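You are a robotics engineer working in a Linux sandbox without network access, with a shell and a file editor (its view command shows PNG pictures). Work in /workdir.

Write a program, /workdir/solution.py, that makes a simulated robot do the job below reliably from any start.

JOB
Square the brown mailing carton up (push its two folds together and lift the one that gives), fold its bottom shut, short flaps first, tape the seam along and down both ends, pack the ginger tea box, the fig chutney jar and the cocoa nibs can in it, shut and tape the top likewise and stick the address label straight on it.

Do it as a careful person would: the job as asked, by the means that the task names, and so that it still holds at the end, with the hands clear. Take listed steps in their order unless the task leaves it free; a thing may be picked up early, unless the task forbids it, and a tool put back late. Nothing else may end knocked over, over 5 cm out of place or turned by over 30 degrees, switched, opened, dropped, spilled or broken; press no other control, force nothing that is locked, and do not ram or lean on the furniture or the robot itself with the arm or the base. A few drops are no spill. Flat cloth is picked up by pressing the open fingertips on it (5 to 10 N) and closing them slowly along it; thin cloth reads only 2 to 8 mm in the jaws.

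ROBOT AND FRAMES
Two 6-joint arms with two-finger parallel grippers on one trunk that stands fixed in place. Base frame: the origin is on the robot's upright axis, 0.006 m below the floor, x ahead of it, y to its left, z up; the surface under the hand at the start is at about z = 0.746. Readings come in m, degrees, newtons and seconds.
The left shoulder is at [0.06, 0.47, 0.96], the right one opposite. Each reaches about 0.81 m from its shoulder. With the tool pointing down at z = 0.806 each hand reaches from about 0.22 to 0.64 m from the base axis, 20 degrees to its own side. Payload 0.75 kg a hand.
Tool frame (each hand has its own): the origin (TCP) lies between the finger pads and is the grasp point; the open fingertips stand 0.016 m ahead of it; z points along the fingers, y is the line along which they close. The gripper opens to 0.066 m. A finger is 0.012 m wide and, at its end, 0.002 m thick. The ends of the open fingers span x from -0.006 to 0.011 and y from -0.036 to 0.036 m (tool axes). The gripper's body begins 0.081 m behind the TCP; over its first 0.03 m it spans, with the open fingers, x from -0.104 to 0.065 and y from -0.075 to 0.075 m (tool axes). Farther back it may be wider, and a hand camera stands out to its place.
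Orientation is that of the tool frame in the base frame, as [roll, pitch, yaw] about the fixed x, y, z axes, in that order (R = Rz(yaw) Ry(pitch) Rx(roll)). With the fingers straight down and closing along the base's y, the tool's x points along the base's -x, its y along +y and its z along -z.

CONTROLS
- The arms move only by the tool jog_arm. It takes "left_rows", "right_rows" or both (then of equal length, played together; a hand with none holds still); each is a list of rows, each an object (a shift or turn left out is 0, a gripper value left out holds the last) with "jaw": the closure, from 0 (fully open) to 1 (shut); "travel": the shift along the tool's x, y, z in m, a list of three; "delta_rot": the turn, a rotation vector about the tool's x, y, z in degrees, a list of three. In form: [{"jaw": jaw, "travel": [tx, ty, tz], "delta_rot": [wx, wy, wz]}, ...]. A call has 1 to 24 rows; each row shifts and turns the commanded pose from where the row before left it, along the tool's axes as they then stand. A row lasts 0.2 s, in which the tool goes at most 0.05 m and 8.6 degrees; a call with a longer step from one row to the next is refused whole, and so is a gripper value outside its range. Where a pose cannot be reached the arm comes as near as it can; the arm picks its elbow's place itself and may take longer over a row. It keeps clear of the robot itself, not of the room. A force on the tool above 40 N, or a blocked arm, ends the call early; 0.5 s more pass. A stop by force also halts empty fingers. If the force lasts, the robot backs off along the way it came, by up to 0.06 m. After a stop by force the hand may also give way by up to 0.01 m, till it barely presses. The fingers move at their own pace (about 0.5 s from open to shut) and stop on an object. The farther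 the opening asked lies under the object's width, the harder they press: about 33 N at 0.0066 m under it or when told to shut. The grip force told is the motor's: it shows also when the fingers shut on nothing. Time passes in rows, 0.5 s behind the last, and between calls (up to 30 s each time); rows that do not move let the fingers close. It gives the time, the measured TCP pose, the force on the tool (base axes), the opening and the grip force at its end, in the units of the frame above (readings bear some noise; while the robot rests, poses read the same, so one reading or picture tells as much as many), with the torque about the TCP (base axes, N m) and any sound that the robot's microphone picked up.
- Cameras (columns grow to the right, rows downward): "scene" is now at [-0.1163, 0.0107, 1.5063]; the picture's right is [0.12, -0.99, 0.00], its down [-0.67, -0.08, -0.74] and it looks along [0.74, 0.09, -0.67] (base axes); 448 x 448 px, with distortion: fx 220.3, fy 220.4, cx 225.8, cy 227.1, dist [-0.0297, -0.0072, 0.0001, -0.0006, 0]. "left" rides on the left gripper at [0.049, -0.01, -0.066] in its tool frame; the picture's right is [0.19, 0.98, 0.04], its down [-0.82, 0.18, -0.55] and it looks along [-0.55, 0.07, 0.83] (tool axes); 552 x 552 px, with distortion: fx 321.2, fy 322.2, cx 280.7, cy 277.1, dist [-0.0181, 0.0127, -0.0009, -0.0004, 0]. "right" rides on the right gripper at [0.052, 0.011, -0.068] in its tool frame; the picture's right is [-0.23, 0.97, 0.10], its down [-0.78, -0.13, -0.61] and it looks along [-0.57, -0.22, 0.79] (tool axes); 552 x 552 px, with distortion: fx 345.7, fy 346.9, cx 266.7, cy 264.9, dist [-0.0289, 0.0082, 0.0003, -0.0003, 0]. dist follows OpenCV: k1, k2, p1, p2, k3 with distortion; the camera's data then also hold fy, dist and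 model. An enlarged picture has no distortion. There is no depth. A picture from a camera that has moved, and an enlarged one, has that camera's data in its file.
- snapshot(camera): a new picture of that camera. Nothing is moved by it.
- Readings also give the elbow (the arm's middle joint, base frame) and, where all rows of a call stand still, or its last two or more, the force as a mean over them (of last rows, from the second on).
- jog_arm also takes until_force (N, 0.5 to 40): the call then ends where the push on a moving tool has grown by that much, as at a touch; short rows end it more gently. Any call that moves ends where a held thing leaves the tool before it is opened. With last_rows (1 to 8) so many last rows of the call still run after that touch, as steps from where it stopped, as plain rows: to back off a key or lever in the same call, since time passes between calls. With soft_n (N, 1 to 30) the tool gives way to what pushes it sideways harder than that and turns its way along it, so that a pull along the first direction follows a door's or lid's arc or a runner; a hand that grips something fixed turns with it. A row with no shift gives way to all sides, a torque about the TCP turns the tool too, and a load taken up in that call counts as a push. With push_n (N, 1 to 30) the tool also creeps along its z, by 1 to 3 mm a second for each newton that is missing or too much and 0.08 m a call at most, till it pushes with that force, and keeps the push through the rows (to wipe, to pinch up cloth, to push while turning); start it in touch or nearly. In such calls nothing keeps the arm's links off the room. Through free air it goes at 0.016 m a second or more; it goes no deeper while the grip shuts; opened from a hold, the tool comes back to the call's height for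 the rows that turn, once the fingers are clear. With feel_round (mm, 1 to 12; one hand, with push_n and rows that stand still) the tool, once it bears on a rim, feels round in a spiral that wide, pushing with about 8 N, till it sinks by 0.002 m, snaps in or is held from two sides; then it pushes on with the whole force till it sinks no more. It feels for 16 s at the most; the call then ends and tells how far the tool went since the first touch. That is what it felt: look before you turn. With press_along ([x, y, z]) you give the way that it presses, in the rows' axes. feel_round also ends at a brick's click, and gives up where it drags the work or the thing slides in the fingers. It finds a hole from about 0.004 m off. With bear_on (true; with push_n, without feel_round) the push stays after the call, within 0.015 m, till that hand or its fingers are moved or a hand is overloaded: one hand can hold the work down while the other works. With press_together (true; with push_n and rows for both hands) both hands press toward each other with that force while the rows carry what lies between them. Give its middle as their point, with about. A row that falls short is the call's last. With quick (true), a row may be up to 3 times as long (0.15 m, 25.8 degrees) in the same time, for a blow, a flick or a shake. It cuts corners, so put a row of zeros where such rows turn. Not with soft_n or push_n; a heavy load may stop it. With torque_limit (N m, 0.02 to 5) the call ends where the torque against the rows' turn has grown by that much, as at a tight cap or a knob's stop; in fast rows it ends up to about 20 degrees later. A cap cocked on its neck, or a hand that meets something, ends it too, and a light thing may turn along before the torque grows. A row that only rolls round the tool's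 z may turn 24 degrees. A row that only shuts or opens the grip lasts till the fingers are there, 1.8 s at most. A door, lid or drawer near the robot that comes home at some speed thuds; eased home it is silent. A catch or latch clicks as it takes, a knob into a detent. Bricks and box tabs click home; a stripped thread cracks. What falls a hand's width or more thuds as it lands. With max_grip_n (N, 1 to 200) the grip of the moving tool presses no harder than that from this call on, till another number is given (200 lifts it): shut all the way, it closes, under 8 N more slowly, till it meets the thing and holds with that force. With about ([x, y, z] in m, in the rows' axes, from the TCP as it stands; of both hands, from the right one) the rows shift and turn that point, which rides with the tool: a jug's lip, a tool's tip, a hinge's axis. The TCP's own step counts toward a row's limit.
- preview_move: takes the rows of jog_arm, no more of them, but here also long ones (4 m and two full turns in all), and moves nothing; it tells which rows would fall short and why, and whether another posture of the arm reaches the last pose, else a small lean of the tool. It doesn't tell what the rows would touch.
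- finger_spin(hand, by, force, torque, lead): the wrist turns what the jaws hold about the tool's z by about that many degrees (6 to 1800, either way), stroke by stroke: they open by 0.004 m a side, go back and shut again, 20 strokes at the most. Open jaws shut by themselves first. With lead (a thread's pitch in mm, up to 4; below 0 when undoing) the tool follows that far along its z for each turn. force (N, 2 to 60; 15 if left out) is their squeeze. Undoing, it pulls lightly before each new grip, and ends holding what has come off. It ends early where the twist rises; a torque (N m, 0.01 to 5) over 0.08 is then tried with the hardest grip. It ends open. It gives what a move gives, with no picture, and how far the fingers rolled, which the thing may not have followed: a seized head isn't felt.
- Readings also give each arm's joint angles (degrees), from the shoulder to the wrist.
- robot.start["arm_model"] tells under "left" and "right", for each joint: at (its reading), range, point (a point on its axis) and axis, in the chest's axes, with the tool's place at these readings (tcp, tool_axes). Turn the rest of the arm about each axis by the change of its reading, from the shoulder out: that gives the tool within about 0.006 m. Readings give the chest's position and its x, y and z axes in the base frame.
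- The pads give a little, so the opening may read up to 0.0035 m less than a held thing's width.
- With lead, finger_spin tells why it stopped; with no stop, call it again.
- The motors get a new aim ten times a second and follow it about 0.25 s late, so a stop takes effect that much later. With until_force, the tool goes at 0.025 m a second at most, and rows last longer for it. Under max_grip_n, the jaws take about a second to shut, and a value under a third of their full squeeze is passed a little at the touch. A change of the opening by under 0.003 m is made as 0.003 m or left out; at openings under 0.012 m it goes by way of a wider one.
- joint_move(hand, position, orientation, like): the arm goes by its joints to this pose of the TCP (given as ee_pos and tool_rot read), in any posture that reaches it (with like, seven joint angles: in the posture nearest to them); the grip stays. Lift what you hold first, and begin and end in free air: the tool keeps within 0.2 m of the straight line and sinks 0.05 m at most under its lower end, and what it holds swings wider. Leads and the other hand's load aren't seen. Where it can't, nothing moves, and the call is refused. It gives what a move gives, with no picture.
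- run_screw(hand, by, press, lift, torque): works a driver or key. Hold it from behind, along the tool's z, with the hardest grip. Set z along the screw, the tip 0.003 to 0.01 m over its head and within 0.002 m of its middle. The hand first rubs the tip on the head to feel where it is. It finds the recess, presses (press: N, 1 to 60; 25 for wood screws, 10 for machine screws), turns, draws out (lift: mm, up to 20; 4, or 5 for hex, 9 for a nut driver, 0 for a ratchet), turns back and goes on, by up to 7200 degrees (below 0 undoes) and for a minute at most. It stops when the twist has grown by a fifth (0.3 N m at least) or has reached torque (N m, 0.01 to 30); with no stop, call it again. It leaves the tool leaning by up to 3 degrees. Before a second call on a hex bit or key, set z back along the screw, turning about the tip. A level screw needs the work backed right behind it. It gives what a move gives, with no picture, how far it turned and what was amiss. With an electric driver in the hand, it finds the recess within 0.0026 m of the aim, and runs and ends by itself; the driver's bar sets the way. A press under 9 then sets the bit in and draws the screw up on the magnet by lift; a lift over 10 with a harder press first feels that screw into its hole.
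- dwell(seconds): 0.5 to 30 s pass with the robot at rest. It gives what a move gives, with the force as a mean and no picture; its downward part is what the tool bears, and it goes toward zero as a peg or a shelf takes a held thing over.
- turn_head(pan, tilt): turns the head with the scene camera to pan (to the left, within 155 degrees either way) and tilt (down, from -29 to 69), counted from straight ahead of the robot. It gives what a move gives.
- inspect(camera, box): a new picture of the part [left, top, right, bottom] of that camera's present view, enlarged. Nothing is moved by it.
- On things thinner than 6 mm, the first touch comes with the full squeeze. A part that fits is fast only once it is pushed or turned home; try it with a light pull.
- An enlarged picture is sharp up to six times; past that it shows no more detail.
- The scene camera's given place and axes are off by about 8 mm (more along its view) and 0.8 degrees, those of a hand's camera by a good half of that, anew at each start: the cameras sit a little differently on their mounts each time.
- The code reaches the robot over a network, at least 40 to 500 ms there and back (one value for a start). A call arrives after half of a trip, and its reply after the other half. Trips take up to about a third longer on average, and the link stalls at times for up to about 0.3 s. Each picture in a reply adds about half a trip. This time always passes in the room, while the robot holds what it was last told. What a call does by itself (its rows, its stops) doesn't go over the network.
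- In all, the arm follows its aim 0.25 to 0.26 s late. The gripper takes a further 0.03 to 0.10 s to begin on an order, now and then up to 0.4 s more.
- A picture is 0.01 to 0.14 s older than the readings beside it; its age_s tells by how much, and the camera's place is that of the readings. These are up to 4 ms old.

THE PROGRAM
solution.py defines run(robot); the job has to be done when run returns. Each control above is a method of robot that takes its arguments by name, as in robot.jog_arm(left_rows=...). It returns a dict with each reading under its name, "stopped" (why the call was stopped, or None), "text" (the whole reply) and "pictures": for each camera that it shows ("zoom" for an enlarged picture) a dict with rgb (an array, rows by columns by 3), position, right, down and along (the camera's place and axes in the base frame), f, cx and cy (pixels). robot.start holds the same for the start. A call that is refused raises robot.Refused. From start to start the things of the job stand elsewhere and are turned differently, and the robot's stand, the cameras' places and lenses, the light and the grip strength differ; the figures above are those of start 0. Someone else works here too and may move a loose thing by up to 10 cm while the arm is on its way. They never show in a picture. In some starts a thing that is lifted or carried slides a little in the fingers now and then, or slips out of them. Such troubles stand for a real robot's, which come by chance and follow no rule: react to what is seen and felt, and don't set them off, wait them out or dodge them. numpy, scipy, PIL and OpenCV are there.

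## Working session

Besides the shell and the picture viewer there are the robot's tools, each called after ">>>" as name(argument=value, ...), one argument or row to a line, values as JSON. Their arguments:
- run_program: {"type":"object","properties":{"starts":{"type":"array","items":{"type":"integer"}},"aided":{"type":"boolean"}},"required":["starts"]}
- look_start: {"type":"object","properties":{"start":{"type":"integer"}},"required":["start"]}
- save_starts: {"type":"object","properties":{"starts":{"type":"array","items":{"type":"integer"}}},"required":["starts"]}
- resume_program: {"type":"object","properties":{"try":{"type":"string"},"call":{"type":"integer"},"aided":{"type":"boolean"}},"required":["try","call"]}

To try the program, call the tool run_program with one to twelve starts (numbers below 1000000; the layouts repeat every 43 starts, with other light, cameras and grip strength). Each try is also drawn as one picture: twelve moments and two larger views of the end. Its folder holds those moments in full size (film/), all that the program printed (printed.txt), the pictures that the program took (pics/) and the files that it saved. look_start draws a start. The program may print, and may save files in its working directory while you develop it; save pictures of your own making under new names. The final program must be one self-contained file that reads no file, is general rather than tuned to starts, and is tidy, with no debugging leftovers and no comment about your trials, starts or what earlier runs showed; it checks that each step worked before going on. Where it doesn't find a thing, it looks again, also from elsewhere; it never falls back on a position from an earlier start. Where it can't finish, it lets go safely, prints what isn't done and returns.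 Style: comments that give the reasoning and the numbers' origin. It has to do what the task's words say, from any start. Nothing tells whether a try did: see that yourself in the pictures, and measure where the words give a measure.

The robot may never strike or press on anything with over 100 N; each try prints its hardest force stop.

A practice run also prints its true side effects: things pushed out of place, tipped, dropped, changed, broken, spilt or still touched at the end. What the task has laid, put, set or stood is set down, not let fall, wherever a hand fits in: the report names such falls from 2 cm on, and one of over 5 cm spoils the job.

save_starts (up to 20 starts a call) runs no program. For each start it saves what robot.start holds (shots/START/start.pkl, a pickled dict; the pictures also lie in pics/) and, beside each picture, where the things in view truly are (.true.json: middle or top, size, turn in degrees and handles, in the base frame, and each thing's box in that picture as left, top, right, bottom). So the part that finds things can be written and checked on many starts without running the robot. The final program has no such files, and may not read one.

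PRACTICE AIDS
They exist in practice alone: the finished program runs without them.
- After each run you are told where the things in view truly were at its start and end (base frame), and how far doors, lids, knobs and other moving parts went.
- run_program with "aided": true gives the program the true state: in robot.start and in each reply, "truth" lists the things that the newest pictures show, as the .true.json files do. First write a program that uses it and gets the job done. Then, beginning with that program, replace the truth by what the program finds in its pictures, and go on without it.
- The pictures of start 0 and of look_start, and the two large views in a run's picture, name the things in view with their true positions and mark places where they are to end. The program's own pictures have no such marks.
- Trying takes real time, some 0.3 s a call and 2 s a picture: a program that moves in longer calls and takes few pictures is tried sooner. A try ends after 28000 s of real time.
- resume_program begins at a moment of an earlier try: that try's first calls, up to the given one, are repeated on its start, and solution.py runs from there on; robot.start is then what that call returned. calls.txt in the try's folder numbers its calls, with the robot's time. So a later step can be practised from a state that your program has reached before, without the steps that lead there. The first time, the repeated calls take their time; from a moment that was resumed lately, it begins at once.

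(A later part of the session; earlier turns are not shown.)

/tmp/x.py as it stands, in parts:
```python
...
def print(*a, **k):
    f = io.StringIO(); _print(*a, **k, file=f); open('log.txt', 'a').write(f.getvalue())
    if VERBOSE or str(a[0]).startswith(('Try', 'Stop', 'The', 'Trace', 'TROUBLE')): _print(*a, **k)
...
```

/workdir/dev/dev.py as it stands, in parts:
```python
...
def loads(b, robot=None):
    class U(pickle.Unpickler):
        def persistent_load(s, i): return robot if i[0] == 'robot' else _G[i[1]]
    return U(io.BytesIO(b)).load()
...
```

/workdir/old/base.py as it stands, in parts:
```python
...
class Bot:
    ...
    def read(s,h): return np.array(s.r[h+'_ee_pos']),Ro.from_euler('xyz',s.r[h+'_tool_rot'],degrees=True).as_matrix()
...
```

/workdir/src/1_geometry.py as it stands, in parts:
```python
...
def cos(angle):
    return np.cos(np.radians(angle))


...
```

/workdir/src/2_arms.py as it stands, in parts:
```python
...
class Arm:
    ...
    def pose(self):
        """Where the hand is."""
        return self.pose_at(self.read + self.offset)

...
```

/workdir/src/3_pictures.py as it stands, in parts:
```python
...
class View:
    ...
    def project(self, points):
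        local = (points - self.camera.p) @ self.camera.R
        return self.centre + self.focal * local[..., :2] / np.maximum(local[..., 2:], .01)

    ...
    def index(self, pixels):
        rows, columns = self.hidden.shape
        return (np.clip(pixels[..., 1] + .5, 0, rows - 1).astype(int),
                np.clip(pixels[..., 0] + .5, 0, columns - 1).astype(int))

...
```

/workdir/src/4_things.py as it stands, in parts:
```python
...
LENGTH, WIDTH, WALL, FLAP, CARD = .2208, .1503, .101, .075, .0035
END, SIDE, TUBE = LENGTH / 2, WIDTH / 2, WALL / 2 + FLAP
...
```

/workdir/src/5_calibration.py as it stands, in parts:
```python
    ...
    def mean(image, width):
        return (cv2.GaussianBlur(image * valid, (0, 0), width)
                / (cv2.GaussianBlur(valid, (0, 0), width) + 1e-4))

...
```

```bash
cd /workdir; cat src/4_things.py; cat src/1_geometry.py
```

```text
# -------------------------------------------------------------------------------- the things

# The carton. Its frame lies on the table under its middle, with x along the long walls, from
# the left hand to the right one, and y away from the robot. While it is flat or lies open on
# its side, that is the middle of the long wall that it rests on.
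LENGTH, WIDTH, WALL, FLAP, CARD = .2208, .1503, .101, .075, .0035
END, SIDE, TUBE = LENGTH / 2, WIDTH / 2, WALL / 2 + FLAP
FLAT = 2        # the angle at which its short walls lie while it is flat
# Its rim, the height of the upper short flaps' creases, when it stands on its open top flaps
# and when it stands on its shut bottom. The long flaps' creases lie one thickness higher.
BOTTOM_UP, UPRIGHT = TUBE + WALL / 2 - CARD, WALL - CARD
# The tape gun, lying on its side: x from the handle to the nose, z up from the tape's middle.
GUN_HALF = .029
ROLL, ROLL_RADIUS = vec(.04, .0095, 0), .053
ROLLER, ROLLER_RADIUS = vec(.1415, -.0505, 0), .012
HANDLE = vec(-.042, -.017, -.006)       # where it is gripped, close behind the roll
IN_JAWS = Pose(HANDLE, turn('x', -90))  # z from jaw to jaw: it can only slide in x, y and yaw
# The label lies on the feeder's top and juts out at its -y side.
FEEDER_TOP, LABEL_WIDTH, LABEL_LENGTH, LABEL_EDGE = .075, .076, .114, -.083
TABLE_HALF = .6


def face(*corners, colour=None):
    return colour, [*corners, corners[0]]


def line(*corners):
    return None, corners


def rectangle(x0, x1, y0, y1, z):
    return [(x0, y0, z), (x1, y0, z), (x1, y1, z), (x0, y1, z)]


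def circle(x, y, z, radius, angles=range(0, 360, 20)):
    return [(x + radius * cos(angle), y + radius * sin(angle), z) for angle in angles]


def walls(x0, x1, y0, y1, z0, z1):
    low, high = rectangle(x0, x1, y0, y1, z0), rectangle(x0, x1, y0, y1, z1)
    return [face(low[k - 1], low[k], high[k], high[k - 1]) for k in range(4)]


def cuboid(x0, x1, y0, y1, z0, z1, colour=None):
    return [face(*rectangle(x0, x1, y0, y1, z1), colour=colour), *walls(x0, x1, y0, y1, z0, z1)]


def flat_carton(skew=FLAT):
    """The upper layer: a short wall at the angle `skew` and a long one, with slots between their flaps."""
    crease, top, short = WIDTH * cos(skew) - END, .0078 + WIDTH * sin(skew), TUBE - CARD
    fold = crease + LENGTH
    return [line(*[(x, y * side, z) for x, y, z in corners]) for side in (1, -1) for corners in (
        [(-END, 0, .007), (-END, WALL / 2, .007), (CARD - END, WALL / 2, .008), (CARD - END, short, .008),
         (crease - CARD, short, top), (crease - CARD, WALL / 2, top)],
        [(crease + CARD, WALL / 2, top), (crease + CARD, TUBE, top), (fold - CARD, TUBE, top),
         (fold - CARD, WALL / 2, top), (fold, WALL / 2, top), (fold, 0, top)])]


def lying_carton(skew, near):
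    """On a long wall, with the short walls raised to the angle `skew`; its near end is at y = near."""
    shift, top = WIDTH * cos(skew), WIDTH * sin(skew) + CARD
    left, right = shift - END, shift + END
    return [line((left, near, top), (-END, near, 0), (END, near, 0), (right, near, top)),
            face(*rectangle(left, right, near, TUBE, top)),
            face((-END, near, 0), (left, near, top), (left, TUBE, top), (-END, TUBE, 0))]


def skewed(lines, skew):
    return [line(*[(x + y * cos(skew), y, z) for x, y, z in corners]) for _, corners in lines]


def standing_carton(rim, skew, **folds):
    """`folds` tells by how much each of the upper flaps in view is folded in."""
    def flap(angle, out, half, height, yaw):
        tip = out - FLAP * sin(angle), height + FLAP * cos(angle)
        return line(*[(x * cos(yaw) - y * sin(yaw), x * sin(yaw) + y * cos(yaw), z) for y, x, z in (
            (-half, out, height), (-half, *tip), (half, *tip), (half, out, height))])

    short, long = (END, SIDE - CARD, rim), (SIDE, END - CARD, rim + CARD)
    creases = {'left': (*short, 180), 'right': (*short, 0), 'near': (*long, -90), 'far': (*long, 90)}
    return skewed([line((-END, SIDE, rim), (-END, SIDE, 0), (-END, -SIDE, 0), (END, -SIDE, 0), (END, -SIDE, rim)),
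                   line((-END, -SIDE, 0), (-END, -SIDE, rim)),
                   *[flap(angle, *creases[name]) for name, angle in folds.items()]], skew)


def taped_carton(rim, skew):
    """With both edges of the tape, along the top and down the end that the scene camera sees."""
    end, side, top = END + CARD / 2, SIDE + CARD / 2, rim + 2 * CARD
    return skewed([line((-end, side, top), (-end, side, 0), (-end, -side, 0), (end, -side, 0), (end, -side, top)),
                   line((-end, -side, 0), *rectangle(-end, end, -side, side, top), (-end, -side, top)),
                   *[line((-end, y, top - .035), (-end, y, top), (end, y, top)) for y in (-.024, .024)]], skew)


def tape_gun():
    return [face(*circle(*ROLL[:2], .025, ROLL_RADIUS)),
            face(*circle(*ROLL[:2], .025, .037), colour='red'),
            # The small roller tells most about the turn when the handle is hidden: it counts twice.
            *[face(*circle(*ROLLER[:2], GUN_HALF, ROLLER_RADIUS), colour='dark')] * 2,
            *cuboid(-.1535, -.022, -.028, -.006, -.02, .012)]


def held_gun(flex=0):
    """The gun in the frame IN_JAWS; the fingers let it give sideways by the angle `flex`."""
    return [face(*[(x + z * sin(flex), y, z - x * sin(flex)) for x, y, z in IN_JAWS.inverse() @ np.array(corners[1:])],
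                 colour=colour) for colour, corners in tape_gun()]


def label():
    return [face(*rectangle(-LABEL_LENGTH / 2, LABEL_LENGTH / 2, -LABEL_WIDTH / 2, LABEL_WIDTH / 2, 0), colour='pale')]


def feeder():
    top = rectangle(-LABEL_WIDTH / 2, LABEL_WIDTH / 2, LABEL_EDGE, LABEL_EDGE + LABEL_LENGTH, FEEDER_TOP)
    return [*cuboid(-.059, .059, -.05, .0565, 0, FEEDER_TOP, 'dark'), *[face(*top, colour='pale')] * 2]


def leaflet():
    return [face((0, .212, 0), (0, -.212, 0), (.151, -.212, .263), (.151, .212, .263), colour='pale')]


def table_sides():
    return [line((-.25, y, 0), (.3, y, 0)) for y in (-TABLE_HALF, TABLE_HALF)]


def tea_box(length, width, height):
    return cuboid(-length / 2, length / 2, -width / 2, width / 2, 0, height, 'red')


def round_body(radius, height):
    """The sides and the rounded foot of an upright cylinder, seen from its -x side."""
    return line((0, radius, height), *circle(0, 0, .0045, radius, range(90, 271, 20)), (0, -radius, height))


def jar(width, height):
    return [face(*circle(0, 0, height, .42 * width), colour='yellow'), round_body(width / 2, .65 * height)]


def can(width, height):
    return [face(*circle(0, 0, height, width / 2), colour='pale'), round_body(width / 2, height)]


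class Thing:
    """Something on the table: its model, the room that it takes (a function of what was seen),
    how far it may be turned (None if it is round), the ranges of its sizes, and how it was last
    seen or is expected."""

    def __init__(self, name, model, room, pose, turned, **sizes):
        self.name, self.model, self.room, self.turned, self.sizes = name, model, room, turned, sizes
        self.seen = SimpleNamespace(pose=pose, **{size: np.mean(span) for size, span in sizes.items()})

    @property
    def pose(self):
        return self.seen.pose

    def blocks(self, pose=None):
        return [((pose or self.pose) @ middle, half) for middle, half in self.room(self.seen)]


def flat_room(seen):
    return [block(Pose(), (-END, -TUBE, 0), (END + WIDTH, TUBE, .008 + WIDTH * sin(getattr(seen, 'skew', FLAT))))]


def lying_room(seen):
    shift = WIDTH * cos(seen.skew)
    return [block(Pose(), (min(shift, 0) - END, seen.near, 0), (max(shift, 0) + END, TUBE, WIDTH + CARD))]


def standing_room(seen):
    top = seen.rim + 2 * CARD + FLAP * cos(min(seen.near, seen.far))
    return [block(Pose(), (-END, -SIDE, 0), (END, SIDE, top))]


def taped_room(seen):
    return [block(Pose(), (-END, -SIDE, 0), (END, SIDE, seen.rim + 2 * CARD))]


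def gun_room(_):
    return [block(Pose(), (-.154, -.03, -.029), (-.01, .03, .013)),
            block(Pose(), (-.014, -.045, -.029), (.094, .063, .029)),
            block(Pose(), (.09, -.063, -.029), (.154, 0, .029))]


def feeder_room(_):
    return [block(Pose(), (-.06, -.052, 0), (.06, .058, FEEDER_TOP)),
            block(Pose(), (-.04, LABEL_EDGE, .07), (.04, 0, FEEDER_TOP))]


def leaflet_room(_):
    return [block(Pose(R=turn('y', 30)), (0, -.212, 0), (.15, .212, .305))]


def goods_room(seen):
    length = getattr(seen, 'length', seen.width)
    return [block(Pose(), (-length / 2, -seen.width / 2, 0), (length / 2, seen.width / 2, seen.height))]
"""Squares up a flat mailing carton, shuts and tapes its bottom, packs three goods, shuts and
tapes its top and labels it.

Lengths are in m, angles in degrees and forces in N, in the base frame unless said otherwise.
Sizes of the robot come from its description and arm model; sizes of the carton, the tape gun
and the label feeder are those of the articles, measured in calibrated pictures.

From top to bottom: geometry, the arms, pictures, finding things, calibration, the hands' poses
for each step, choosing where to work, and the job.
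"""
import contextlib
import copy
import functools
import itertools
from types import SimpleNamespace

import cv2
import numpy as np
from scipy.spatial.transform import Rotation


class Trouble(Exception):
    """A step cannot be done, or did not work."""


class Astray(Trouble):
    """An arm did not take the posture that was meant."""


# ---------------------------------------------------------------------------------- geometry

X, Y, Z = np.eye(3)
ZERO = np.zeros(3)
norm = np.linalg.norm
ramp = np.interp


def vec(*values):
    return np.array(values, float)


def unit(v):
    return v / (norm(v, axis=-1, keepdims=True) + 1e-12)


def sin(angle):
    return np.sin(np.radians(angle))


def cos(angle):
    return np.cos(np.radians(angle))


def atan2(y, x):
    return np.degrees(np.arctan2(y, x))


def wrapped(angle, period=360):
    return (angle + period / 2) % period - period / 2


def heading(yaw):
    return np.stack([cos(yaw), sin(yaw), 0 * cos(yaw)], -1)


def turn(axis, angle):
    """The rotation about the axis 'x', 'y' or 'z'; an array of angles gives an array of them."""
    k = 'xyz'.index(axis)
    i, j = (k + 1) % 3, (k + 2) % 3
    R = np.zeros(np.shape(angle) + (3, 3))
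    R[..., k, k] = 1
    R[..., i, i] = R[..., j, j] = cos(angle)
    R[..., j, i] = sin(angle)
    R[..., i, j] = -R[..., j, i]
    return R


def twist(vector):
    return cv2.Rodrigues(np.radians(vector))[0]


def twist_of(R):
    return Rotation.from_matrix(R).as_rotvec(degrees=True)


def tool(yaw, tilt, spin=0):
    """The tool's axes with the fingers `tilt` off straight down, pointing towards `yaw`.
    Without `spin` the jaws close level and the hand's bulky side (-x) is the upper one."""
    return turn('z', yaw) @ turn('y', 180 - tilt) @ turn('z', spin)


class Pose:
    """A place `p` with axes `R`; for a hand also the force `push` that it exerts there."""

    def __init__(self, p=ZERO, R=np.eye(3), push=ZERO):
        self.p, self.R, self.push = np.asarray(p, float), R, push

    def __matmul__(self, other):
        """Carries a pose, a list of them or points from this frame into its parent."""
        if isinstance(other, Pose):
            return Pose(self.p + self.R @ other.p, self.R @ other.R, self.R @ other.push)
        if isinstance(other, list):
            return [self @ item for item in other]
        return self.p + other @ self.R.T

    def inverse(self):
        return Pose(-self.R.T @ self.p, self.R.T)

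    def shifted(self, by, push=ZERO):
        return Pose(self.p + by, self.R, push)

    def toward(self, other, shares):
        spin = twist_of(self.R.T @ other.R)
        return [Pose(self.p + (other.p - self.p) * s, self.R @ twist(spin * s),
                     self.push + (other.push - self.push) * s) for s in shares]

    @property
    def yaw(self):
        return atan2(self.R[1, 0], self.R[0, 0])


def standing(p, yaw):
    return Pose(p, turn('z', yaw))


def block(frame, low, high):
    """An obstacle between two corners given in `frame`: (pose of its middle, half sizes)."""
    return frame @ Pose(np.add(low, high) / 2), np.subtract(high, low) / 2


def distance_to(blocks, points):
    """How far each point is from the nearest block; negative inside one."""
    least = np.full(points.shape[:-1], 1.0)
    for pose, half in blocks:
        out = np.abs((points - pose.p) @ pose.R) - half
        outside = np.sqrt((np.maximum(out, 0) ** 2).sum(-1))
        least = np.minimum(least, outside + np.minimum(out.max(-1), 0))
    return least


def lattice(*axes):
    return np.array(list(itertools.product(*axes)), float)
```

```bash
cd /workdir; cat src/2_arms.py
```

```text
# -------------------------------------------------------------------------------------- arms

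# The chain of the arm model: the upper arm is cranked, and the three wrist axes meet in a point.
UPPER_ARM, CRANK, FOREARM, HAND = .3058, 11.24, .3, .1998
JOINT_LOW = vec(-175, -104, 2, -175, -105, -175)
JOINT_HIGH = vec(175, 70, 160, 175, 126, 175)
# How the soft joints lag behind their motors' aim: stiffness (N m / rad), the angle that
# friction holds back, and per m of lever of the arm's own weight, the droop and further friction.
STIFFNESS = vec(150, 265, 227, 78, 37, 10)
FRICTION = vec(.19, .25, .46, .24, .26, .2)
DROOP, DRAG = vec(0, 2, 1.25, 5, 3, 0), vec(0, 1.4, 0, 0, 0, 0)

# The fingers end in an edge along the tool's x: its middle, and its corners on the hand's slim
# and bulky sides. Then the back of a shut finger, 0.02 m from its end.
TIP, HEEL, TOE = vec(.003, 0, .016), vec(.009, 0, .016), vec(-.003, 0, .016)
KNUCKLE = vec(.005, .011, -.004)
WIDE, AMPLE = .066, .02
NOTHING = np.zeros((0, 4))
# The hand as balls (x, y, z, radius): the rail, the camera, the housing on the bulky side with
# its bracket, the motor. Then one finger, with y counted outwards from its pad.
HAND_BALLS = np.array([(.002, y, -.086, .027) for y in (-.055, -.028, 0, .028, .055)] + [
    (.052, 0, -.08, .022), (-.09, 0, -.118, .035), (-.045, 0, -.12, .025),
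    (0, 0, -.125, .036), (0, 0, -.165, .04), (0, 0, -.2, .045)])
FINGER_BALLS = np.array([(.003, .002, .011, .005), (.003, .005, -.004, .01),
                         (.003, .009, -.025, .016), (.002, .01, -.052, .026)])
# The robot's own plate with the foot of each arm on it, and then the mast of its head.
BASE = [block(Pose(), (-.2, -.61, .75), (.182, .61, .835))] + [
    block(Pose((.06, y, .8)), (-half, -half, 0), (half, half, height))
    for y in (.47, -.47) for half, height in ((.075, .12), (.055, .19))]
BODY = BASE + [block(Pose(), (-.3, -.1, .8), (-.02, .1, 1.65))]


class Arm:
    """One arm: its kinematics, its bulk and what its motors were last told."""

    def __init__(self, side):
        self.side = side
        sign = 1 if side == 'left' else -1
        self.mirror = vec(-sign, 1, 1, -sign, 1, -sign)
        self.told = Pose((.06, .47 * sign, .96))
        self.shoulder = self.told       # how the arm truly stands, from the calibration
        self.offset = np.zeros(6)       # true angles less the readings, likewise
        self.seat = Pose()              # how its camera sits, likewise
        self.read = np.zeros(6)         # the last readings
        self.motors = np.zeros(6)       # the angles that the motors aim at
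        self.anchored = False           # whether these are known for sure
        self.q = np.zeros(6)            # the true angles that this is meant to give
        self.slide = np.zeros(6)        # which way each joint last moved, -1 to 1
        self.push = ZERO
        self.width = WIDE               # the jaws' opening as read
        self.hold()

    def hold(self, balls=NOTHING, weight=0, middle=ZERO, point=TIP, give=0):
        """Notes what the hand carries (tool frame), the point with which it then pushes, and how
        far a push twists it between the jaws (rad / N m); the other way round it wedges tight."""
        self.load, self.weight, self.middle, self.point, self.give = balls, weight, middle, point, give

    def links(self, q):
        """Elbow, wrist, the tool's axes and the six joint axes, for one posture or many."""
        waist = self.shoulder.R @ turn('z', q[..., 0])
        elbow = self.shoulder.p + waist @ turn('y', q[..., 1] + CRANK) @ Z * UPPER_ARM
        fore = waist @ turn('y', q[..., 1] + q[..., 2]) @ turn('z', q[..., 3])
        R = fore @ turn('y', q[..., 4]) @ turn('z', q[..., 5])
        axes = np.stack([waist @ Z, waist @ Y, waist @ Y, fore @ Z, fore @ Y, R @ Z], -2)
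        return elbow, elbow + fore @ Z * FOREARM, R, axes

    def pose_at(self, q):
        _, wrist, R, _ = self.links(q)
        return Pose(wrist + R @ Z * HAND, R)

    @property
    def aim(self):
        """Where the hand is meant to be."""
        return self.pose_at(self.q).shifted(ZERO, self.push)

    @property
    def pose(self):
        """Where the hand is."""
        return self.pose_at(self.read + self.offset)

    @property
    def height(self):
        """Of the point with which it pushes."""
        return (self.pose @ self.point)[2]

    def as_told(self, q):
        """The pose that the robot itself takes these angles to give."""
        return self.told @ self.shoulder.inverse() @ self.pose_at(q)

    def camera(self, told, read):
        """Where the hand's camera truly was, from its told place at these readings."""
        return self.pose_at(read + self.offset) @ self.as_told(read).inverse() @ told @ self.seat

    def travel_left(self, q):
        motors = q - self.offset
        return np.minimum(motors - JOINT_LOW, JOINT_HIGH - motors).min(-1)

    def solve(self, poses, bend):
        """The postures along a way, elbow up and with the wrist bent to the side `bend` (1 or -1).
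        With them, how far the way keeps from a stretched arm, a joint's end and a straight wrist
        (where two joints whirl), on the scale of a clearance: 2 mm for a degree."""
        R = self.shoulder.R.T @ np.array([pose.R for pose in poses])
        x, y, z = (self.shoulder.inverse() @ np.array([pose.p for pose in poses]) - R[..., 2] * HAND).T
        span = np.sqrt(x * x + y * y + z * z)
        slope, waist = atan2(np.hypot(x, y), z), atan2(y, x)
        upper, lower = (np.degrees(np.arccos(np.clip((a * a + span * span - b * b) / (2 * a * span), -1, 1)))
                        for a, b in ((UPPER_ARM, FOREARM), (FOREARM, UPPER_ARM)))
        W = turn('y', -slope - lower) @ turn('z', -waist) @ R
        q = np.column_stack([waist, slope - upper - CRANK, upper + lower + CRANK,
                             atan2(bend * W[:, 1, 2], bend * W[:, 0, 2]),
                             bend * atan2(np.hypot(W[:, 0, 2], W[:, 1, 2]), W[:, 2, 2]),
                             atan2(bend * W[:, 2, 1], -bend * W[:, 2, 0])])
        leap = np.abs(np.diff(q, axis=0)).max(initial=0)
        angle = min(self.travel_left(q).min() - 2, .7 * (np.abs(q[:, 4]).min() - 4), 130 - leap)
        return q, min(.002 * angle, .595 - span.max())

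    def balls(self, q, width=None, load=None):
        """Middles and radii of the balls round the load, fingers, hand, forearm and upper arm."""
        elbow, wrist, R, _ = self.links(np.atleast_2d(q))
        finger = FINGER_BALLS + vec(0, (self.width if width is None else width) / 2, 0, 0)
        hand = np.vstack([self.load if load is None else load,
                          finger, finger * vec(1, -1, 1, 1), HAND_BALLS])
        along = np.linspace(.2, 1, 5)[:, None]
        middles = [wrist[:, None] + (hand[:, :3] + Z * HAND) @ R.transpose(0, 2, 1),
                   wrist[:, None] + (elbow - wrist)[:, None] * along,
                   elbow[:, None] + (self.shoulder.p - elbow)[:, None] * along[:3]]
        return np.concatenate(middles, 1), np.r_[hand[:, 3], np.full(8, .045)]

    def clearance(self, q, blocks, other=None, **bulk):
        """For each posture, the gap to the blocks, to the other arm and to its own links."""
        middles, radii = self.balls(q, **bulk)
        # The last eleven balls are the wrist and the links: four adjoin the hand, and one the foot.
        gap = (distance_to(blocks, middles) - radii)[:, :-1].min(1)
        pairs = [(middles[:, :-11], radii[:-11], middles[:, -7:], radii[-7:] - .01)]
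        if other:
            pairs.append((middles, radii, *other.balls(other.q)))
        for a, ra, b, rb in pairs:
            apart = np.sqrt(((a[:, :, None] - b[:, None]) ** 2).sum(-1)) - ra[:, None] - rb
            gap = np.minimum(gap, apart.min((1, 2)))
        return gap

    def choose(self, ways, blocks, other=None, enough=AMPLE, **bulk):
        """Of several ways (lists of poses) the first with enough to spare in reach and room, or else
        the one with the most: its margin, the way and its postures."""
        best = None
        for way in ways:
            options = [self.solve(way, bend) for bend in (1, -1)]
            for path, margin in sorted(options, key=lambda option: np.abs(option[0][0] - self.q).max()):
                if best is None or margin > best.margin:
                    margin = min(margin, self.clearance(path, blocks, other, **bulk).min(), AMPLE)
                    if best is None or margin > best.margin:
                        best = SimpleNamespace(margin=margin, way=way, path=path)
            if best.margin >= enough:
                break
        return best

    def lag(self, q, push):
        """By how much the joints rest short of their motors' aim."""
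        elbow, wrist, R, axes = self.links(q)
        origins = np.array([self.shoulder.p, self.shoulder.p, elbow, wrist, wrist, wrist])
        pushing, bearing = (np.cross(axes, wrist + R @ (Z * HAND + point) - origins) @ force
                            for point, force in ((self.point, push), (self.middle, Z * self.weight)))
        flex = (pushing + bearing) / STIFFNESS + vec(0, 0, 0, 0, 0, self.give * max(pushing[5], 0))
        lever = (np.outer([1.6, 1.6, 0, 0, 0, 0], elbow - self.shoulder.p)
                 + np.outer([1.2, 1.2, 1.2, 0, 0, 0], wrist - elbow) + R @ Z * .05)
        lever = np.cross(axes, lever) @ Z
        return np.degrees(flex) + DROOP * lever + (FRICTION + DRAG * abs(lever)) * self.slide

    def felt(self, direction):
        """The push that way, by the lag of the last joint: it is the softest, with the least friction."""
        free, pushing = (self.lag(self.q, push)[5] for push in (ZERO, direction))
        return (self.motors[5] - self.read[5] - free) / (pushing - free)

    def lead(self, q, push):
        """Notes the next posture and gives the motors' aim that makes up for the joints' lag."""
        # Friction takes its full value within a tenth of a degree.
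        self.slide = np.clip(self.slide + 10 * (q - self.q), -1, 1)
        self.q, self.push = q, push
        return q - self.offset + self.lag(q, push)

    def row(self, motors):
        """The jog_arm row that takes the commanded pose on to these angles."""
        step = self.pose_at(self.motors).inverse() @ self.pose_at(motors)
        self.motors = motors
        return {'travel': step.p.tolist(), 'delta_rot': twist_of(step.R).tolist()}

    def rows_between(self, a, b):
        """How many rows a step takes, a little under jog_arm's 0.05 m and 8.6 degrees each."""
        step = self.pose_at(a).inverse() @ self.pose_at(b)
        return max(norm(step.p) / .045, norm(twist_of(step.R)) / 7.8, np.abs(b - a).max() / 9)

    def restart(self):
        """After a stop, the robot commands about the pose that it has measured."""
        self.motors, self.q = self.read, self.read + self.offset
        self.slide, self.push, self.anchored = np.zeros(6), ZERO, False


class Rig:
    """Moves the two arms."""

    def __init__(self, robot):
        self.robot = robot
        self.arms = self.left, self.right = Arm('left'), Arm('right')
        self.sounds = ''
        self.dice = np.random.default_rng(0)
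        self.note(robot.start)
        for arm in self.arms:
            arm.restart()

    def other(self, arm):
        return self.right if arm is self.left else self.left

    def note(self, reply):
        for arm in self.arms:
            if arm.side + '_joint angles' in reply:
                arm.read = np.delete(reply[arm.side + '_joint angles'], 2) * arm.mirror
                arm.width = reply[arm.side + '_grip_width']
        self.sounds += ''.join(line for line in reply['text'].splitlines() if 'heard' in line)
        return reply

    def call(self, control, **arguments):
        try:
            return self.note(getattr(self.robot, control)(**arguments))
        except self.robot.Refused as refusal:
            raise Trouble(f'{control} was refused: {refusal}') from None

    def anchor(self, arm):
        """Rows are relative; a joint_move on the spot makes the commanded pose a known one.
        Close by the other arm it is refused, and has to wait."""
        motors = arm.read + arm.lag(arm.read + arm.offset, ZERO)
        pose, q = arm.as_told(motors), arm.read + arm.offset
        with contextlib.suppress(Trouble):
            self.call('joint_move', hand=arm.side, position=pose.p.tolist(),
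                      orientation=Rotation.from_matrix(pose.R).as_euler('xyz', degrees=True).tolist(),
                      like=np.insert(motors * arm.mirror, 2, 0).tolist())
            arm.motors, arm.q, arm.push, arm.anchored = motors, q, ZERO, True

    def play(self, paths, width=None, **options):
        """Plays {arm: [(posture, push), ...]} together, an entry a row where the limits allow."""
        rows = {arm: [] for arm in paths}
        for entries in zip(*paths.values()):
            legs = [(arm, arm.motors, arm.lead(*entry)) for arm, entry in zip(paths, entries)]
            parts = 1 + int(max(arm.rows_between(a, b) for arm, a, b in legs))
            for arm, a, b in legs:
                rows[arm] += [arm.row(a + (b - a) * (k + 1) / parts) for k in range(parts)]
        if width is not None:
            for arm in paths:
                rows[arm][0]['jaw'] = float(np.clip(1 - width / WIDE, 0, 1))
        for first in range(0, max(map(len, rows.values())), 24):
            reply = self.call('jog_arm', **options,
                              **{arm.side + '_rows': rows[arm][first:first + 24] for arm in paths})
            if reply['stopped']:
                for arm in paths:
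                    arm.restart()
                raise Trouble(f'a move was stopped: {reply["stopped"]}')
            if 'out of reach' in reply['text']:
                break
        if 'out of reach' in reply['text'] or any(np.abs(arm.read - arm.motors).max() > 25 for arm in paths):
            for arm in paths:
                arm.restart()
                self.anchor(arm)
            raise Astray('an arm could not follow its way')

    def trace(self, ways, step=.02, width=None):
        """Takes {arm: [pose, ...]} along straight lines, in step; `step` is the way per row."""
        lines = {arm: [arm.aim] for arm in ways}
        for poses in zip(*ways.values()):
            legs = [(lines[arm][-1], pose) for arm, pose in zip(ways, poses)]
            # A turn counts like the way of a point 0.15 m out; a push grows by 3 N a row at most.
            count = 1 + int(max(max(norm(b.p - a.p) / step, norm(b.push - a.push) / 3,
                                    norm(twist_of(a.R.T @ b.R)) / min(6, 380 * step))
                                for a, b in legs))
            for arm, (a, b) in zip(ways, legs):
                lines[arm] += a.toward(b, np.arange(1, count + 1) / count)
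        paths = {}
        for arm, line in lines.items():
            path, margin = arm.solve(line, np.sign(arm.q[4]))
            if margin < -.006:
                raise Trouble(f'the {arm.side} arm cannot reach along its way')
            paths[arm] = [(q, pose.push) for q, pose in zip(path, line)][1:]
        self.play(paths, width)

    def go(self, arm, *poses, **how):
        self.trace({arm: poses}, **how)

    def both(self, pairs, **how):
        self.trace(dict(zip(self.arms, zip(*pairs))), **how)

    def jaws(self, arm, width, force=200):
        self.play({arm: [(arm.q, arm.push)]}, width, max_grip_n=force)

    def route(self, arm, goal, blocks):
        """A clear path by the joints: straight, or else by way of one raised posture near each end."""
        def line(a, b):
            return np.linspace(a, b, 2 + int(np.abs((b - a) * vec(2, 2, 2, 1, 1, 1)).max() / 5))

        def gaps(path):
            return arm.clearance(path, blocks, self.other(arm))

        # Keep 2.5 cm off everything; near an end that is closer, no closer than that end.
        ends = np.array([arm.q, goal])
        end_gaps = gaps(ends) - .003

        def clear(a, b):
            path = line(a, b)
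            from_ends = np.abs(path[:, None] - ends).max(-1)
            return (gaps(path) > np.minimum(.025, (end_gaps + .0007 * from_ends).min(1))).all()

        if clear(*ends):
            return list(ends)
        exits = [[end] for end in ends]
        for spread in (6, 12, 20, 30, 45):
            for end, found in zip(ends, exits):
                for _ in range(10):
                    via = end + spread * (self.dice.normal(size=6) * vec(1, .5, .7, 1, 1, 1)
                                          - vec(0, 1, 0, 0, 0, 0))
                    if arm.travel_left(via) > 5 and via[2] > 25 and via[1] > -50 and clear(end, via):
                        found.append(via)
            ways = sorted(([arm.q, a, b, goal] for a, b in itertools.product(*exits)),
                          key=lambda way: norm(np.diff(way, axis=0), axis=1).sum())
            for way in ways[:20] + ways[20::1 + len(ways) // 40]:
                if clear(way[1], way[2]):
                    return way
        raise Trouble(f'the {arm.side} arm finds no clear way')

    def travel(self, arm, goal, blocks, width=None, tries=3):
        """Takes the arm to a posture through free air, easing in and out; slower with a load."""
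        if len(arm.load) and width is not None:
            raise Trouble(f'the {arm.side} hand is not free')
        if not arm.anchored:
            self.anchor(arm)
        corners = self.route(arm, goal, blocks)
        fine = np.vstack([np.linspace(a, b, 8) for a, b in zip(corners, corners[1:])])
        length = np.cumsum([0] + [arm.rows_between(a, b) for a, b in zip(fine, fine[1:])])
        time = np.linspace(0, 1, 3 + int(length[-1] * (2.2 if len(arm.load) else 1.4)))[1:]
        done = (time - np.sin(2 * np.pi * time) / 20) * length[-1]
        path = np.column_stack([ramp(done, length, joint) for joint in fine.T])
        try:
            self.play({arm: [(q, ZERO) for q in path]}, width)
        except Astray:
            # Where the wrist passes through straight, the robot may lose track; go on from there.
            if tries == 1:
                raise
            self.travel(arm, goal, blocks, width, tries - 1)
```

```bash
cd /workdir; cat tools/ends.py; cat tools/x.sh; cat tools/lb.py; cat tools/ed.py; ls /tmp/ends.pkl; sed -n 1,200p dev/go.py
```

```text
#!/usr/bin/env python3
# ends.py RUNPREFIX...: the left end after each strip
exec(open('/workdir/tools/lab.py').read())
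ims=[]; out=[]
for R in sorted(sum((glob.glob('/workdir/runs/%s*'%a) for a in sys.argv[1:]),[])):
    pend=False; st=''
    for l in open(R+'/log.txt'):
        if l.startswith('== '): st=l.split()[1]
        if ' rolled ' in l: pend=True
        m=re.match(r'\s+(\d+) look taped_carton q(\S+) \((\S+) (\S+) (\S+)\)',l)
        if m and pend and float(m[2])>.66:
            pend=False; sc=job_of(R).scene; v=view_at(R,int(m[1]),sc.seat); rim=BOTTOM_UP if st=='4' else UPRIGHT
            s=Outline(taped_carton,standing((float(m[3]),float(m[4]),sc.table),float(m[5])),x=.002,y=.002,yaw=1,rim=(rim,rim),skew=(82,98)).fit([v])
            y,d=np.meshgrid(np.linspace(.09,-.09,150),np.linspace(-.03,.08,92)); P=np.dstack([-END-CARD/2+y*cos(s.skew)+np.maximum(-d,0),y,rim+2*CARD-np.maximum(d,0)])
            im=cv2.remap(v.rgb,v.project(s.pose@P).astype(np.float32),None,1); v.__dict__.pop('edges',0); name='%s %s n%s'%(R.split('start')[1],st,m[1]); out.append((name,v,s))
            im=np.uint8(255*(im/255)**.7)
            for k in (0,.022,.044): im[int((k+.03)/.11*91),:8]=(0,255,0)
            cv2.putText(im,name,(2,12),0,.42,(0,0,0),1); ims.append(im)
sheet(ims,8); open('/tmp/ends.pkl','wb').write(dumps(out))
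#!/bin/bash
# x.sh checkpoint [LAST] < extra code: dev build with extra code, and a dry run
cd /workdir; (cat dev/go.py; echo "LAST = ${2:-99}"; cat) > /tmp/x.py; tools/mk.sh /tmp/x.py $1; OMP_NUM_THREADS=1 tools/dry.py 16 | tail -${3:-3}
#!/usr/bin/env python3
# lb.py run first last [side]: the hands' logged places in the base frame
import sys,glob; sys.path.insert(0,'/workdir/tools')
from lab import *
R='/workdir/runs/'+sys.argv[1]; job,n,T,k=loads(open(sorted(glob.glob(R+'/ck*.pkl'))[0],'rb').read(),None)
for n,side,motors,read,slide,push,q,w,force in pickle.load(open(R+'/log.pkl','rb')):
    a=getattr(job,side); q=q+a.offset
    if int(sys.argv[2])<=n<=int(sys.argv[3]) and side.startswith(''.join(sys.argv[4:])): print(n,side[0],np.round(read).astype(int),np.round(1000*(a.pose_at(q)@TIP)).astype(int),'off',np.round(1000*(a.pose_at(read+a.offset)@TIP-a.pose_at(q)@TIP)).astype(int),'P',np.round(push).astype(int),'F',np.round(force).astype(int))
"""sub(old, new): replace once in whichever src/dev file holds it"""
import glob
def sub(old,new):
    hits=[f for f in glob.glob('/workdir/src/*.py')+['/workdir/dev/go.py','/workdir/dev/dev.py'] if old in open(f).read()]
    assert len(hits)==1 and open(hits[0]).read().count(old)==1,(hits,old)
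    s=open(hits[0]).read(); open(hits[0],'w').write(s.replace(old,new))
def cut(start,end,new):
    """replace from `start` up to (not including) `end`"""
    hits=[f for f in glob.glob('/workdir/src/*.py')+['/workdir/dev/go.py'] if start in open(f).read()]
    assert len(hits)==1 and open(hits[0]).read().count(start)==1,(hits,start)
    s=open(hits[0]).read(); a=s.index(start); b=s.index(end,a+len(start)) if end else len(s); open(hits[0],'w').write(s[:a]+new+s[b:])
/tmp/ends.pkl

FITS = []; OUT = []; _print = print; _run = run
def print(*a, **k):
    f = io.StringIO(); _print(*a, **k, file=f); open('log.txt', 'a').write(f.getvalue())
    if VERBOSE or str(a[0]).startswith(('Try', 'Stop', 'The', 'Trace', 'TROUBLE')): _print(*a, **k)
def fp(p): return '(%.3f %.3f %.0f)' % (*p.p[:2], p.yaw)
def carton_truth(robot):
    T = robot.T; c = T['carton']; o = 'true tilt %s yaw %s ' % (c['tilt'], c['yaw'])
    if 'back wall' in T: o += 'mid %s ' % np.round((vec(*c['centre']) + T['back wall']['centre']) / 2, 3)
    return o + ' '.join('%s=%.0f' % (''.join(w[0] for w in k.split()), t['now']) for k, t in sorted(T.items()) if 'now' in t and t['n'] >= robot.n - 1)
def instrument(robot):
    look, fit, enter = Scene.look, Outline.fit, Job.enter
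    def f(s, views):
        r = fit(s, views)
        if s.half[0] < .2 and not _G.get('DRY'):
            for i, v in enumerate(views):
                cv2.imwrite('fit%03d_%s.jpg' % (robot.n, s.model.__name__), drawn(s, v)[..., ::-1]); v.__dict__.pop('edges', 0); v.__dict__.pop('tints', 0)
            if r.quality < .76: FITS.append((robot.n, s.model, s.frame, {k: (m - h, m + h) for k, m, h in zip(s.names, s.middle, s.half)}, views, dict(robot.T)))
        return r
    def l(s, thing, frame, *a, **k):
        r = look(s, thing, frame, *a, **k)
        o = '  %d look %s%s q%.2f %s moved %s %s' % (robot.n, thing.model.__name__, '(hand)' * bool(k.get('arm')), r.quality, fp(r.pose), mm(r.pose.p - frame.p)[:2], ' '.join('%s=%.3g' % (n, getattr(r, n)) for n in thing.sizes if np.ptp(thing.sizes[n])))
        try:
            if thing.name == 'carton': o += '\n        ' + carton_truth(robot)
            elif thing.name == 'label': t = robot.T['address label']; o += ' true %s %s %s' % (t['centre'], t['yaw'], t['foot_top_z'])
            else: p, y, z = truth_of(robot.T, thing.name); o += ' err %s %.0f %s' % (mm(r.pose.p - p)[:2], wrapped(r.pose.yaw - y, 180) * bool(thing.turned), z or '')
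        except KeyError: pass
        print(o); return r
    def e(s, arm, ways, width=None, touched=(), enough=AMPLE):
        c = arm.choose(ways, BODY + s.scene.blocks(*touched), enough=enough, width=width)
        if c.margin < .012 or VERBOSE: print('  %d enter %s %.3f #%d %s %s' % (robot.n, arm.side, c.margin, ways.index(c.way), np.round(c.path[0]), [f.name for f in traceback.extract_stack()][-3:-1]))
        return enter(s, arm, ways, width, touched, enough)
    Scene.look, Outline.fit, Job.enter = l, f, e
    gauge, roll_tape, spot = Job.gauge_gun, Job.roll_tape, best_spot
    def g(s):
        gauge(s); d = SAGGED @ s.grasp.inverse(); print('  %d gauge: roller moved %s lean %.0f | grip %s true %s' % (robot.n, mm(d @ ROLLER - ROLLER), atan2(s.grasp.R[0, 2], -s.grasp.R[2, 2]), robot.last.get('right_finger_force'), gun_truth(s)))
    def rt(s, run, inward, *a, **k):
        try: d = None; r = roll_tape(s, run, inward, *a, **k); d = s.notches if r else None; return r
        finally:
            o = ''
            if inward[0] or d is None: s.scene.zoom(s.right.pose.p + .17 * lattice(*[(-1, 1)] * 3) - .1 * Z); o = gun_truth(s)
            print('  %d rolled %s harder %s' % (robot.n, mm(s.scene.carton.pose.inverse() @ (s.right.pose @ s.right.point)), d), o, 'w%.1f' % (1000 * s.right.width))
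    def b(scene, *a):
        t = time.process_time(); r = spot(scene, *a); print('  spot %s %.3f %s %.0fs' % (fp(r.pose), r.margin, [g.name[:3] for g in scene.goods + [scene.gun] if in_way(g, r.balls)], time.process_time() - t)); return r
    Job.gauge_gun, Job.roll_tape, _G['best_spot'] = g, rt, b
    grip, felt = Job.grip, Arm.felt
    def fe(s, d): r = 9 if _G.get('DRY') else felt(s, d); print('  %d felt %.1f' % (robot.n, r)); return r
    Arm.felt = fe
    def gr(s, arm, thing, *a):
        print('  %d grip %s off %s' % (robot.n, arm.side, mm(arm.pose.p - arm.aim.p)), end=' ')
        try: grip(s, arm, thing, *a)
        finally: print('width %.1f' % (1000 * arm.width))
    Job.grip = gr
    if _G.get('DRY'): dry_patch(robot)
def dry_patch(robot):
    Scene.sight = lambda s, thing, arm=None: SimpleNamespace(**{**vars(thing.seen), 'quality': 1})
    Outline.fit = lambda s, v: SimpleNamespace(pose=s.frame, quality=float(s.frame.p[1] < -.08), **{k: v for k, v in s.values(0 * s.half).items() if k not in ('x', 'y', 'yaw')})
    Job.grip = lambda s, arm, thing, w, f: s.rig.jaws(arm, w, f)
    strip = Job.lay_strip; Job.lay_strip = lambda s: strip(s) or True
    see, count = Job.see_flaps, itertools.count()
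    def sf(s): r = see(s); r.near = r.far = 50 * bool(next(count) % 3); return r
    Job.see_flaps = sf
    jaws = Rig.jaws; Rig.jaws = lambda s, arm, w, *a: jaws(s, arm, max(w, arm.width) if len(arm.load) else w, *a); _G['TRIES'] = 1
def run(robot):
    global traceback; import traceback, zlib
    robot = Spy(robot); first = 0
    if 'STATE' in _G: job, robot.n, robot.T, first = loads(zlib.decompress(base64.b64decode(STATE)), robot)
    else: job = Job(robot)
    if _G.get('DRY'):
        if not first:
            job.scene = loads(open('/tmp/scene%s.pkl' % robot._r.st, 'rb').read(), robot); job.rig = job.scene.rig; job.left, job.right = job.rig.arms; first = 1; job.scene.widen_table()
        for a in job.rig.arms: robot._r.q[a.side] = a.motors; robot._r.cmd[a.side] = a.as_told(a.motors); robot._r.w[a.side] = a.width
    instrument(robot)
    if 'before' in _G: before(job, robot)
    def traced(step):
        try: step()
        except Trouble as e: print('TROUBLE n=%d %s: %s' % (robot.n, ' '.join(f.name for f in traceback.extract_tb(e.__traceback__)[1:] if len(f.name) > 2), e)); raise
    k = name = None
    try:
        for k, (name, step) in list(enumerate(job.stages()))[first:LAST + 1]:
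            print('== %d %s n=%d t=%.0f' % (k, name, robot.n, robot.t)); job.persist(lambda: traced(step), TRIES)
            open('ck%02d_%d.pkl' % (k + 1, robot.n), 'wb').write(dumps((job, robot.n, robot.T, k + 1)))
        if 'extra' in _G: extra(job, robot)
        print('The end')
    except Trouble as e: print('Stopped in', k, name)
    except Exception: print(traceback.format_exc())
    open('fits.pkl', 'wb').write(dumps(FITS)); pickle.dump(LOG, open('log.pkl', 'wb'))
LAST = 99; TRIES = 4; VERBOSE = 'STATE' in _G
```

```bash
cd /workdir; cat > /tmp/e1.py <<'E'
exec(open('/workdir/tools/lab.py').read())
D=loads(open('/tmp/ends.pkl','rb').read(),None)
def contrast(v,s,spots):
    # spots: (x, depth)
    rgb=np.log(cv2.blur(np.float32(v.rgb),(5,5))+1)
    out=[]
    for x,d in spots:
        def tint(ys):
            P=s.pose@np.array([(x+y*cos(s.skew),y,s.rim+2*CARD-d) for y in ys]); c=rgb[v.index(v.project(P))]
            return np.median(c[:,0]-c[:,2])
        out.append([tint(sg*np.linspace(.005,.018,8))-tint(sg*np.linspace(.031,.044,8)) for sg in (1,-1)])
    return np.array(out)
for name,v,s in D:
    c=contrast(v,s,[(-END-CARD/2,d) for d in (.005,.012,.02,.028,.036,.044,.052)])
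    t=contrast(v,s,[(x,0) for x in np.arange(-.1,.101,.022)])
    print('%-14s'%name,' '.join('%3d/%3d'%tuple(100*a) for a in c),'|',' '.join('%3d'%(100*a.mean()) for a in t))
E
python3 /tmp/e1.py
```

```text
89 4 n249      147/137 279/247 287/261 264/278 290/282 270/271 238/232 | 155 122  22  31  54  78  97 112 123 135
89 11 n467     129/118 246/245 223/279 238/261 238/255 232/234 240/246 |  67  48  21  35  53  70  89 105 118 123
96 4 n283       78/ 64  85/ 83  85/ 90  84/ 91  76/ 72  28/ 30   3/  1 |  38   0 -30 -28 -21  -8   6  23  36  47
96 4 n337       71/ 40  84/ 82  83/ 88  83/ 91  72/ 76  33/ 38   3/  4 |  51  25 -28 -29 -22  -9   6  22  36  48
96 4 n401       68/ 53  88/ 82  90/ 89  90/ 89  91/ 92  91/ 96  90/ 93 |  61  25 -27 -25 -16  -2  13  28  41  51
96 11 n609      83/ 33  96/ 86  94/ 92  94/ 90  93/ 93  95/ 97  93/ 97 |  33  17 -16 -13  -8   2  13  24  31  39
100 4 n206      75/ 37  76/108  87/109  93/108  94/103  88/100  93/101 | 101  83  79  73  82  91  98 104 108 108
100 11 n369     42/-13  25/ 11   7/ 15   6/  0  -3/  8  24/ 44  78/ 93 |  71  63  60  71  80  87  93  99 102 106
100 11 n434     59/ 73 110/ 94  98/108 111/100 114/104 116/111  97/125 |  76  55  60  72  83  88  95  98 103 103
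101 4 n230     118/ 67 132/157 139/161 141/158 138/161 136/167 129/156 |  38   3 -38 -42 -41 -35 -26 -10   7  24
101 11 n387     52/ 56  95/163 108/172 118/179 125/175 124/172 127/171 |   0 -27 -34 -36 -35 -30 -20  -8   4  17
102 4 n198      10/-48   0/-12   2/  0   0/  0   0/  3   0/  1   0/  1 |  58  42   8  16  33  48  63  75  85  91
102 4 n257     120/-31 203/154 257/252 239/248 236/263 244/289 207/250 |  60  44   5  16  31  48  61  74  86  91
102 11 n402     -8/ 56  22/259 286/275 261/266 271/279 289/279 273/249 |  28   0   5  18  30  44  59  70  78  86
103 4 n188      81/ 66  98/100 103/110  96/ 97 100/ 95  89/ 99  90/ 91 |  39  18  12  13  26  42  50  60  65  70
93 4 n201       95/ 72 137/142 132/144 135/143 133/145 135/146 135/142 |  35  -4 -26 -40 -49 -51 -49 -42 -29 -13
93 11 n332       1/  4   1/ 14   5/ 10   8/ 10   6/ 10  11/ 10  53/ 37 |  24   0 -15 -28 -37 -41 -39 -33 -23 -10
96 4 n216       83/ 53  94/ 84  92/ 87  90/ 91  89/ 94  88/ 97  85/ 97 |  35  18 -25 -24 -17  -4   8  24  37  47
96 11 n419      82/ 52  91/ 89  59/ 45   7/  1   0/  0  25/ 28  88/ 91 |  34  19 -17 -17 -13  -4   5  17  26  35
101 4 n212      71/-36 140/ 93 161/163 170/165 160/169 159/167 151/165 |  18 -23 -39 -42 -41 -35 -27 -13   2  20
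101 11 n375    -28/ 66 -13/163 132/167 141/176 144/188 139/177 136/177 | -10 -28 -36 -37 -37 -32 -22  -9   3  16
103 4 n191      74/ 57  91/ 95  93/ 94  92/ 92  91/ 97  91/ 95  89/ 96 |  34  14  14  14  27  41  51  58  66  69
104 4 n273      38/ 18  56/ 59  65/ 70  63/ 70  65/ 71  63/ 71  64/ 69 |  57  52  44  39  48  52  57  60  62  63
104 11 n434     32/ 47  58/ 68  65/ 72  66/ 71  66/ 73  67/ 73  70/ 73 |  40  36  35  41  45  52  54  56  55  55
89 4 n237      156/111 211/246 261/267 246/264 239/235 242/237 212/239 |  92  59  28  34  57  78  95 111 127 131
89 11 n400     129/ 81 209/213 233/231 254/270 262/248 258/246 265/252 |  63  41  24  38  56  73  90 105 120 121
92 4 n232       79/ 72 113/132 128/121 122/127 115/125 117/128 107/123 |  36  22   2 -18 -33 -44 -53 -56 -55 -50
92 11 n388      43/ 41  83/111 106/127 107/123 113/133 118/137 113/126 |  37  20   8 -10 -25 -37 -45 -50 -51 -48
94 4 n257       95/ 45 112/ 94 103/ 96  96/101  95/105  94/110  95/108 |  40  19 -28 -25 -17  -4   9  25  39  51
94 11 n433      52/ 37 114/124 115/121 116/123 116/126 115/123 117/123 |  -3 -12 -15 -13  -9   0  10  21  33  41
94 11 n496      87/ 55 116/112 117/118 118/121 115/121 115/121 115/122 |  33   2 -18 -16 -12  -2   7  19  30  39
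94 11 n564     115/ 81 122/127 118/123 120/121 117/127 116/123 117/125 |  33   4 -19 -16 -12  -3   6  17  28  38
94 11 n636      79/ 11  97/102 101/112 105/116 108/117 110/120 110/118 |  20 -17 -19 -16 -10   0  11  23  34  44
95 4 n219       57/ 21 101/ 83 127/124 122/140 124/132 129/136 120/137 |  88  83  77  65  71  77  81  84  84  85
95 11 n414      -5/ 76  67/150 155/147 149/154 155/151 151/154 146/147 |  39  48  58  66  69  74  80  82  81  81
97 4 n276       17/ 26   1/  3   5/  3   2/  4   1/  1  -2/  1   0/  1 |  75  41   2  16  38  56  72  85  94 101
97 11 n465     -49/ -1 -43/ 81 194/248 265/255 258/221 261/253 232/233 | -18 -10   4  20  35  47  60  70  81  88
98 4 n234       83/ 14  79/ 82  81/106  80/ 98  83/113  49/ 78  11/ 23 |  59   5 -37 -45 -47 -42 -34 -18   0  15
98 4 n307       30/ 27  85/ 93  90/104  88/113  75/ 91  41/ 32   5/  5 |  -3 -23 -38 -45 -48 -44 -36 -21  -2  14
98 11 n454      37/ 59  79/ 74  97/ 79 106/ 83 106/ 81 101/106  97/108 |  36  -2 -24 -32 -36 -34 -27 -18  -5  10
99 4 n220      112/ 96 210/229 210/243 210/243 210/230 215/240 215/225 |  99  73  33  39  54  67  79  89  95  98
```

```bash
cd /workdir; cat tools/rips.py; tools/rips.py 103_ | cut -c1-230
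```

```text
#!/usr/bin/env python3
import glob,re,sys
for R in sorted(glob.glob('/workdir/runs/%s*'%sys.argv[1])):
    o=''
    for l in open(R+'/log.txt'):
        if 'heard' in l: o+=l.split('heard:')[1].replace('rip','r').replace('snap','S').replace(', ','').strip()+'.'
        elif ' felt ' in l: o+='<%s>'%l.split()[-1]
        elif ' rolled ' in l: o+='%s|'%l.split('harder ')[1].split()[0].replace('0','').replace('None','X')
        elif 'gauge:' in l:
            if '|' in o: print(R[-3:],o.replace('.|','|'))
            o=''
101 r.1|rrr.1|r.1|r.rr.1|rr.1|rr.1|r.1|r.<4.0>r.r|S|
101 r|Srr.r|r|rr|rr|r|rr|r.<3.4>r.rSr|S|
103 r|rrr|r|rr|rr|rr|r|r.<2.4><2.6>r.1|S.1|
104 X|
104 r|rrr|r|rr|rr|rr|r|<2.2>r.<2.1><2.3><2.6>r.r.3|S.3|
104 rSr|rrr|r|rr|rr|rr|r|r.<3.5>r.rSr|S|
t89 r|rrr|r|rr|rr|rr|r|r.<3.7>r.r|S|
t89 rSr|rrr|r|rr|rr|rr|r|r.<4.6>r.r|SrS|
t92 r|rrr|r|r|rr|rr|r|<1.7>r.<1.7><2.1><2.2><2.3><2.3>r.<2.2><2.2>r.7|S.7|
t92 rSr.2|Srr.r.2|r.2|rr.2|rr.2|rr.2|r.2|r.<3.9>r|SrS|
t94 r|rrr|r|rr|rr|rr|r|<2.2>r.<2.3><2.9>r.2|S.2|
t94 rSr|rrr|r|rr|rr|rr|r|<2.0>r.<1.8><1.9><2.1><2.3><2.4>S.rSr.5|S.5|
t94 rSr|rrr.r|r|r|rr|r|r|<1.4><1.6><1.7><1.8><1.8><2.0>r.<2.1><2.3>SrSr.Sr.7|S.7|
t94 rSr|rrr|r|rr|rr|rr|r|<1.5><1.3><1.4><1.6>r.<1.7><1.8><2.0><2.1>S.X|
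t94 rSr|rrr|r|rrr|r|rr|r|<1.8><1.7>r.<2.0>r.<2.3><2.3><2.3><2.3><2.4>Sr.rS.7|
t95 r|rrr|r|rr|rr|rr|r|<0.1><0.3><0.7><0.7><0.7>r.<1.0><1.0><1.0>r.7|S.7|
t95 r|rrr|r|rr|rr|rr|r|r.<2.5>r.r|SrS|
t97 r.1|rrr.1|rr.1|rr.1|rr.1|rr.1|r.1|<0.4><0.8><0.8><0.9><1.1><1.5><1.9><2.3>S.7|
t97 rSr.1|rrr.1|r.1|rr.1|r.1|rr.1|r.1|r.r.<5.5>r.rSr|S|
t98 r|rr|r|rr|rr|rr|r|<1.7><1.8><2.0>r.<2.2><2.2><2.2><2.3>r.<2.3>S.X|
t98 r|rrr|r|r|rr|rr|r|<0.3><0.8><1.4><1.4><1.5><1.6><1.6><1.7>SrS.7|
t98 rSr|rrr|r|rr|rr|rr|r|r.<3.2>r.r|SrS|
t99 r|rrr|r|rr|rr|rr|r|<2.2><2.1><2.1><2.1><2.2><2.4>r.<2.7>r.6|S.6|
```

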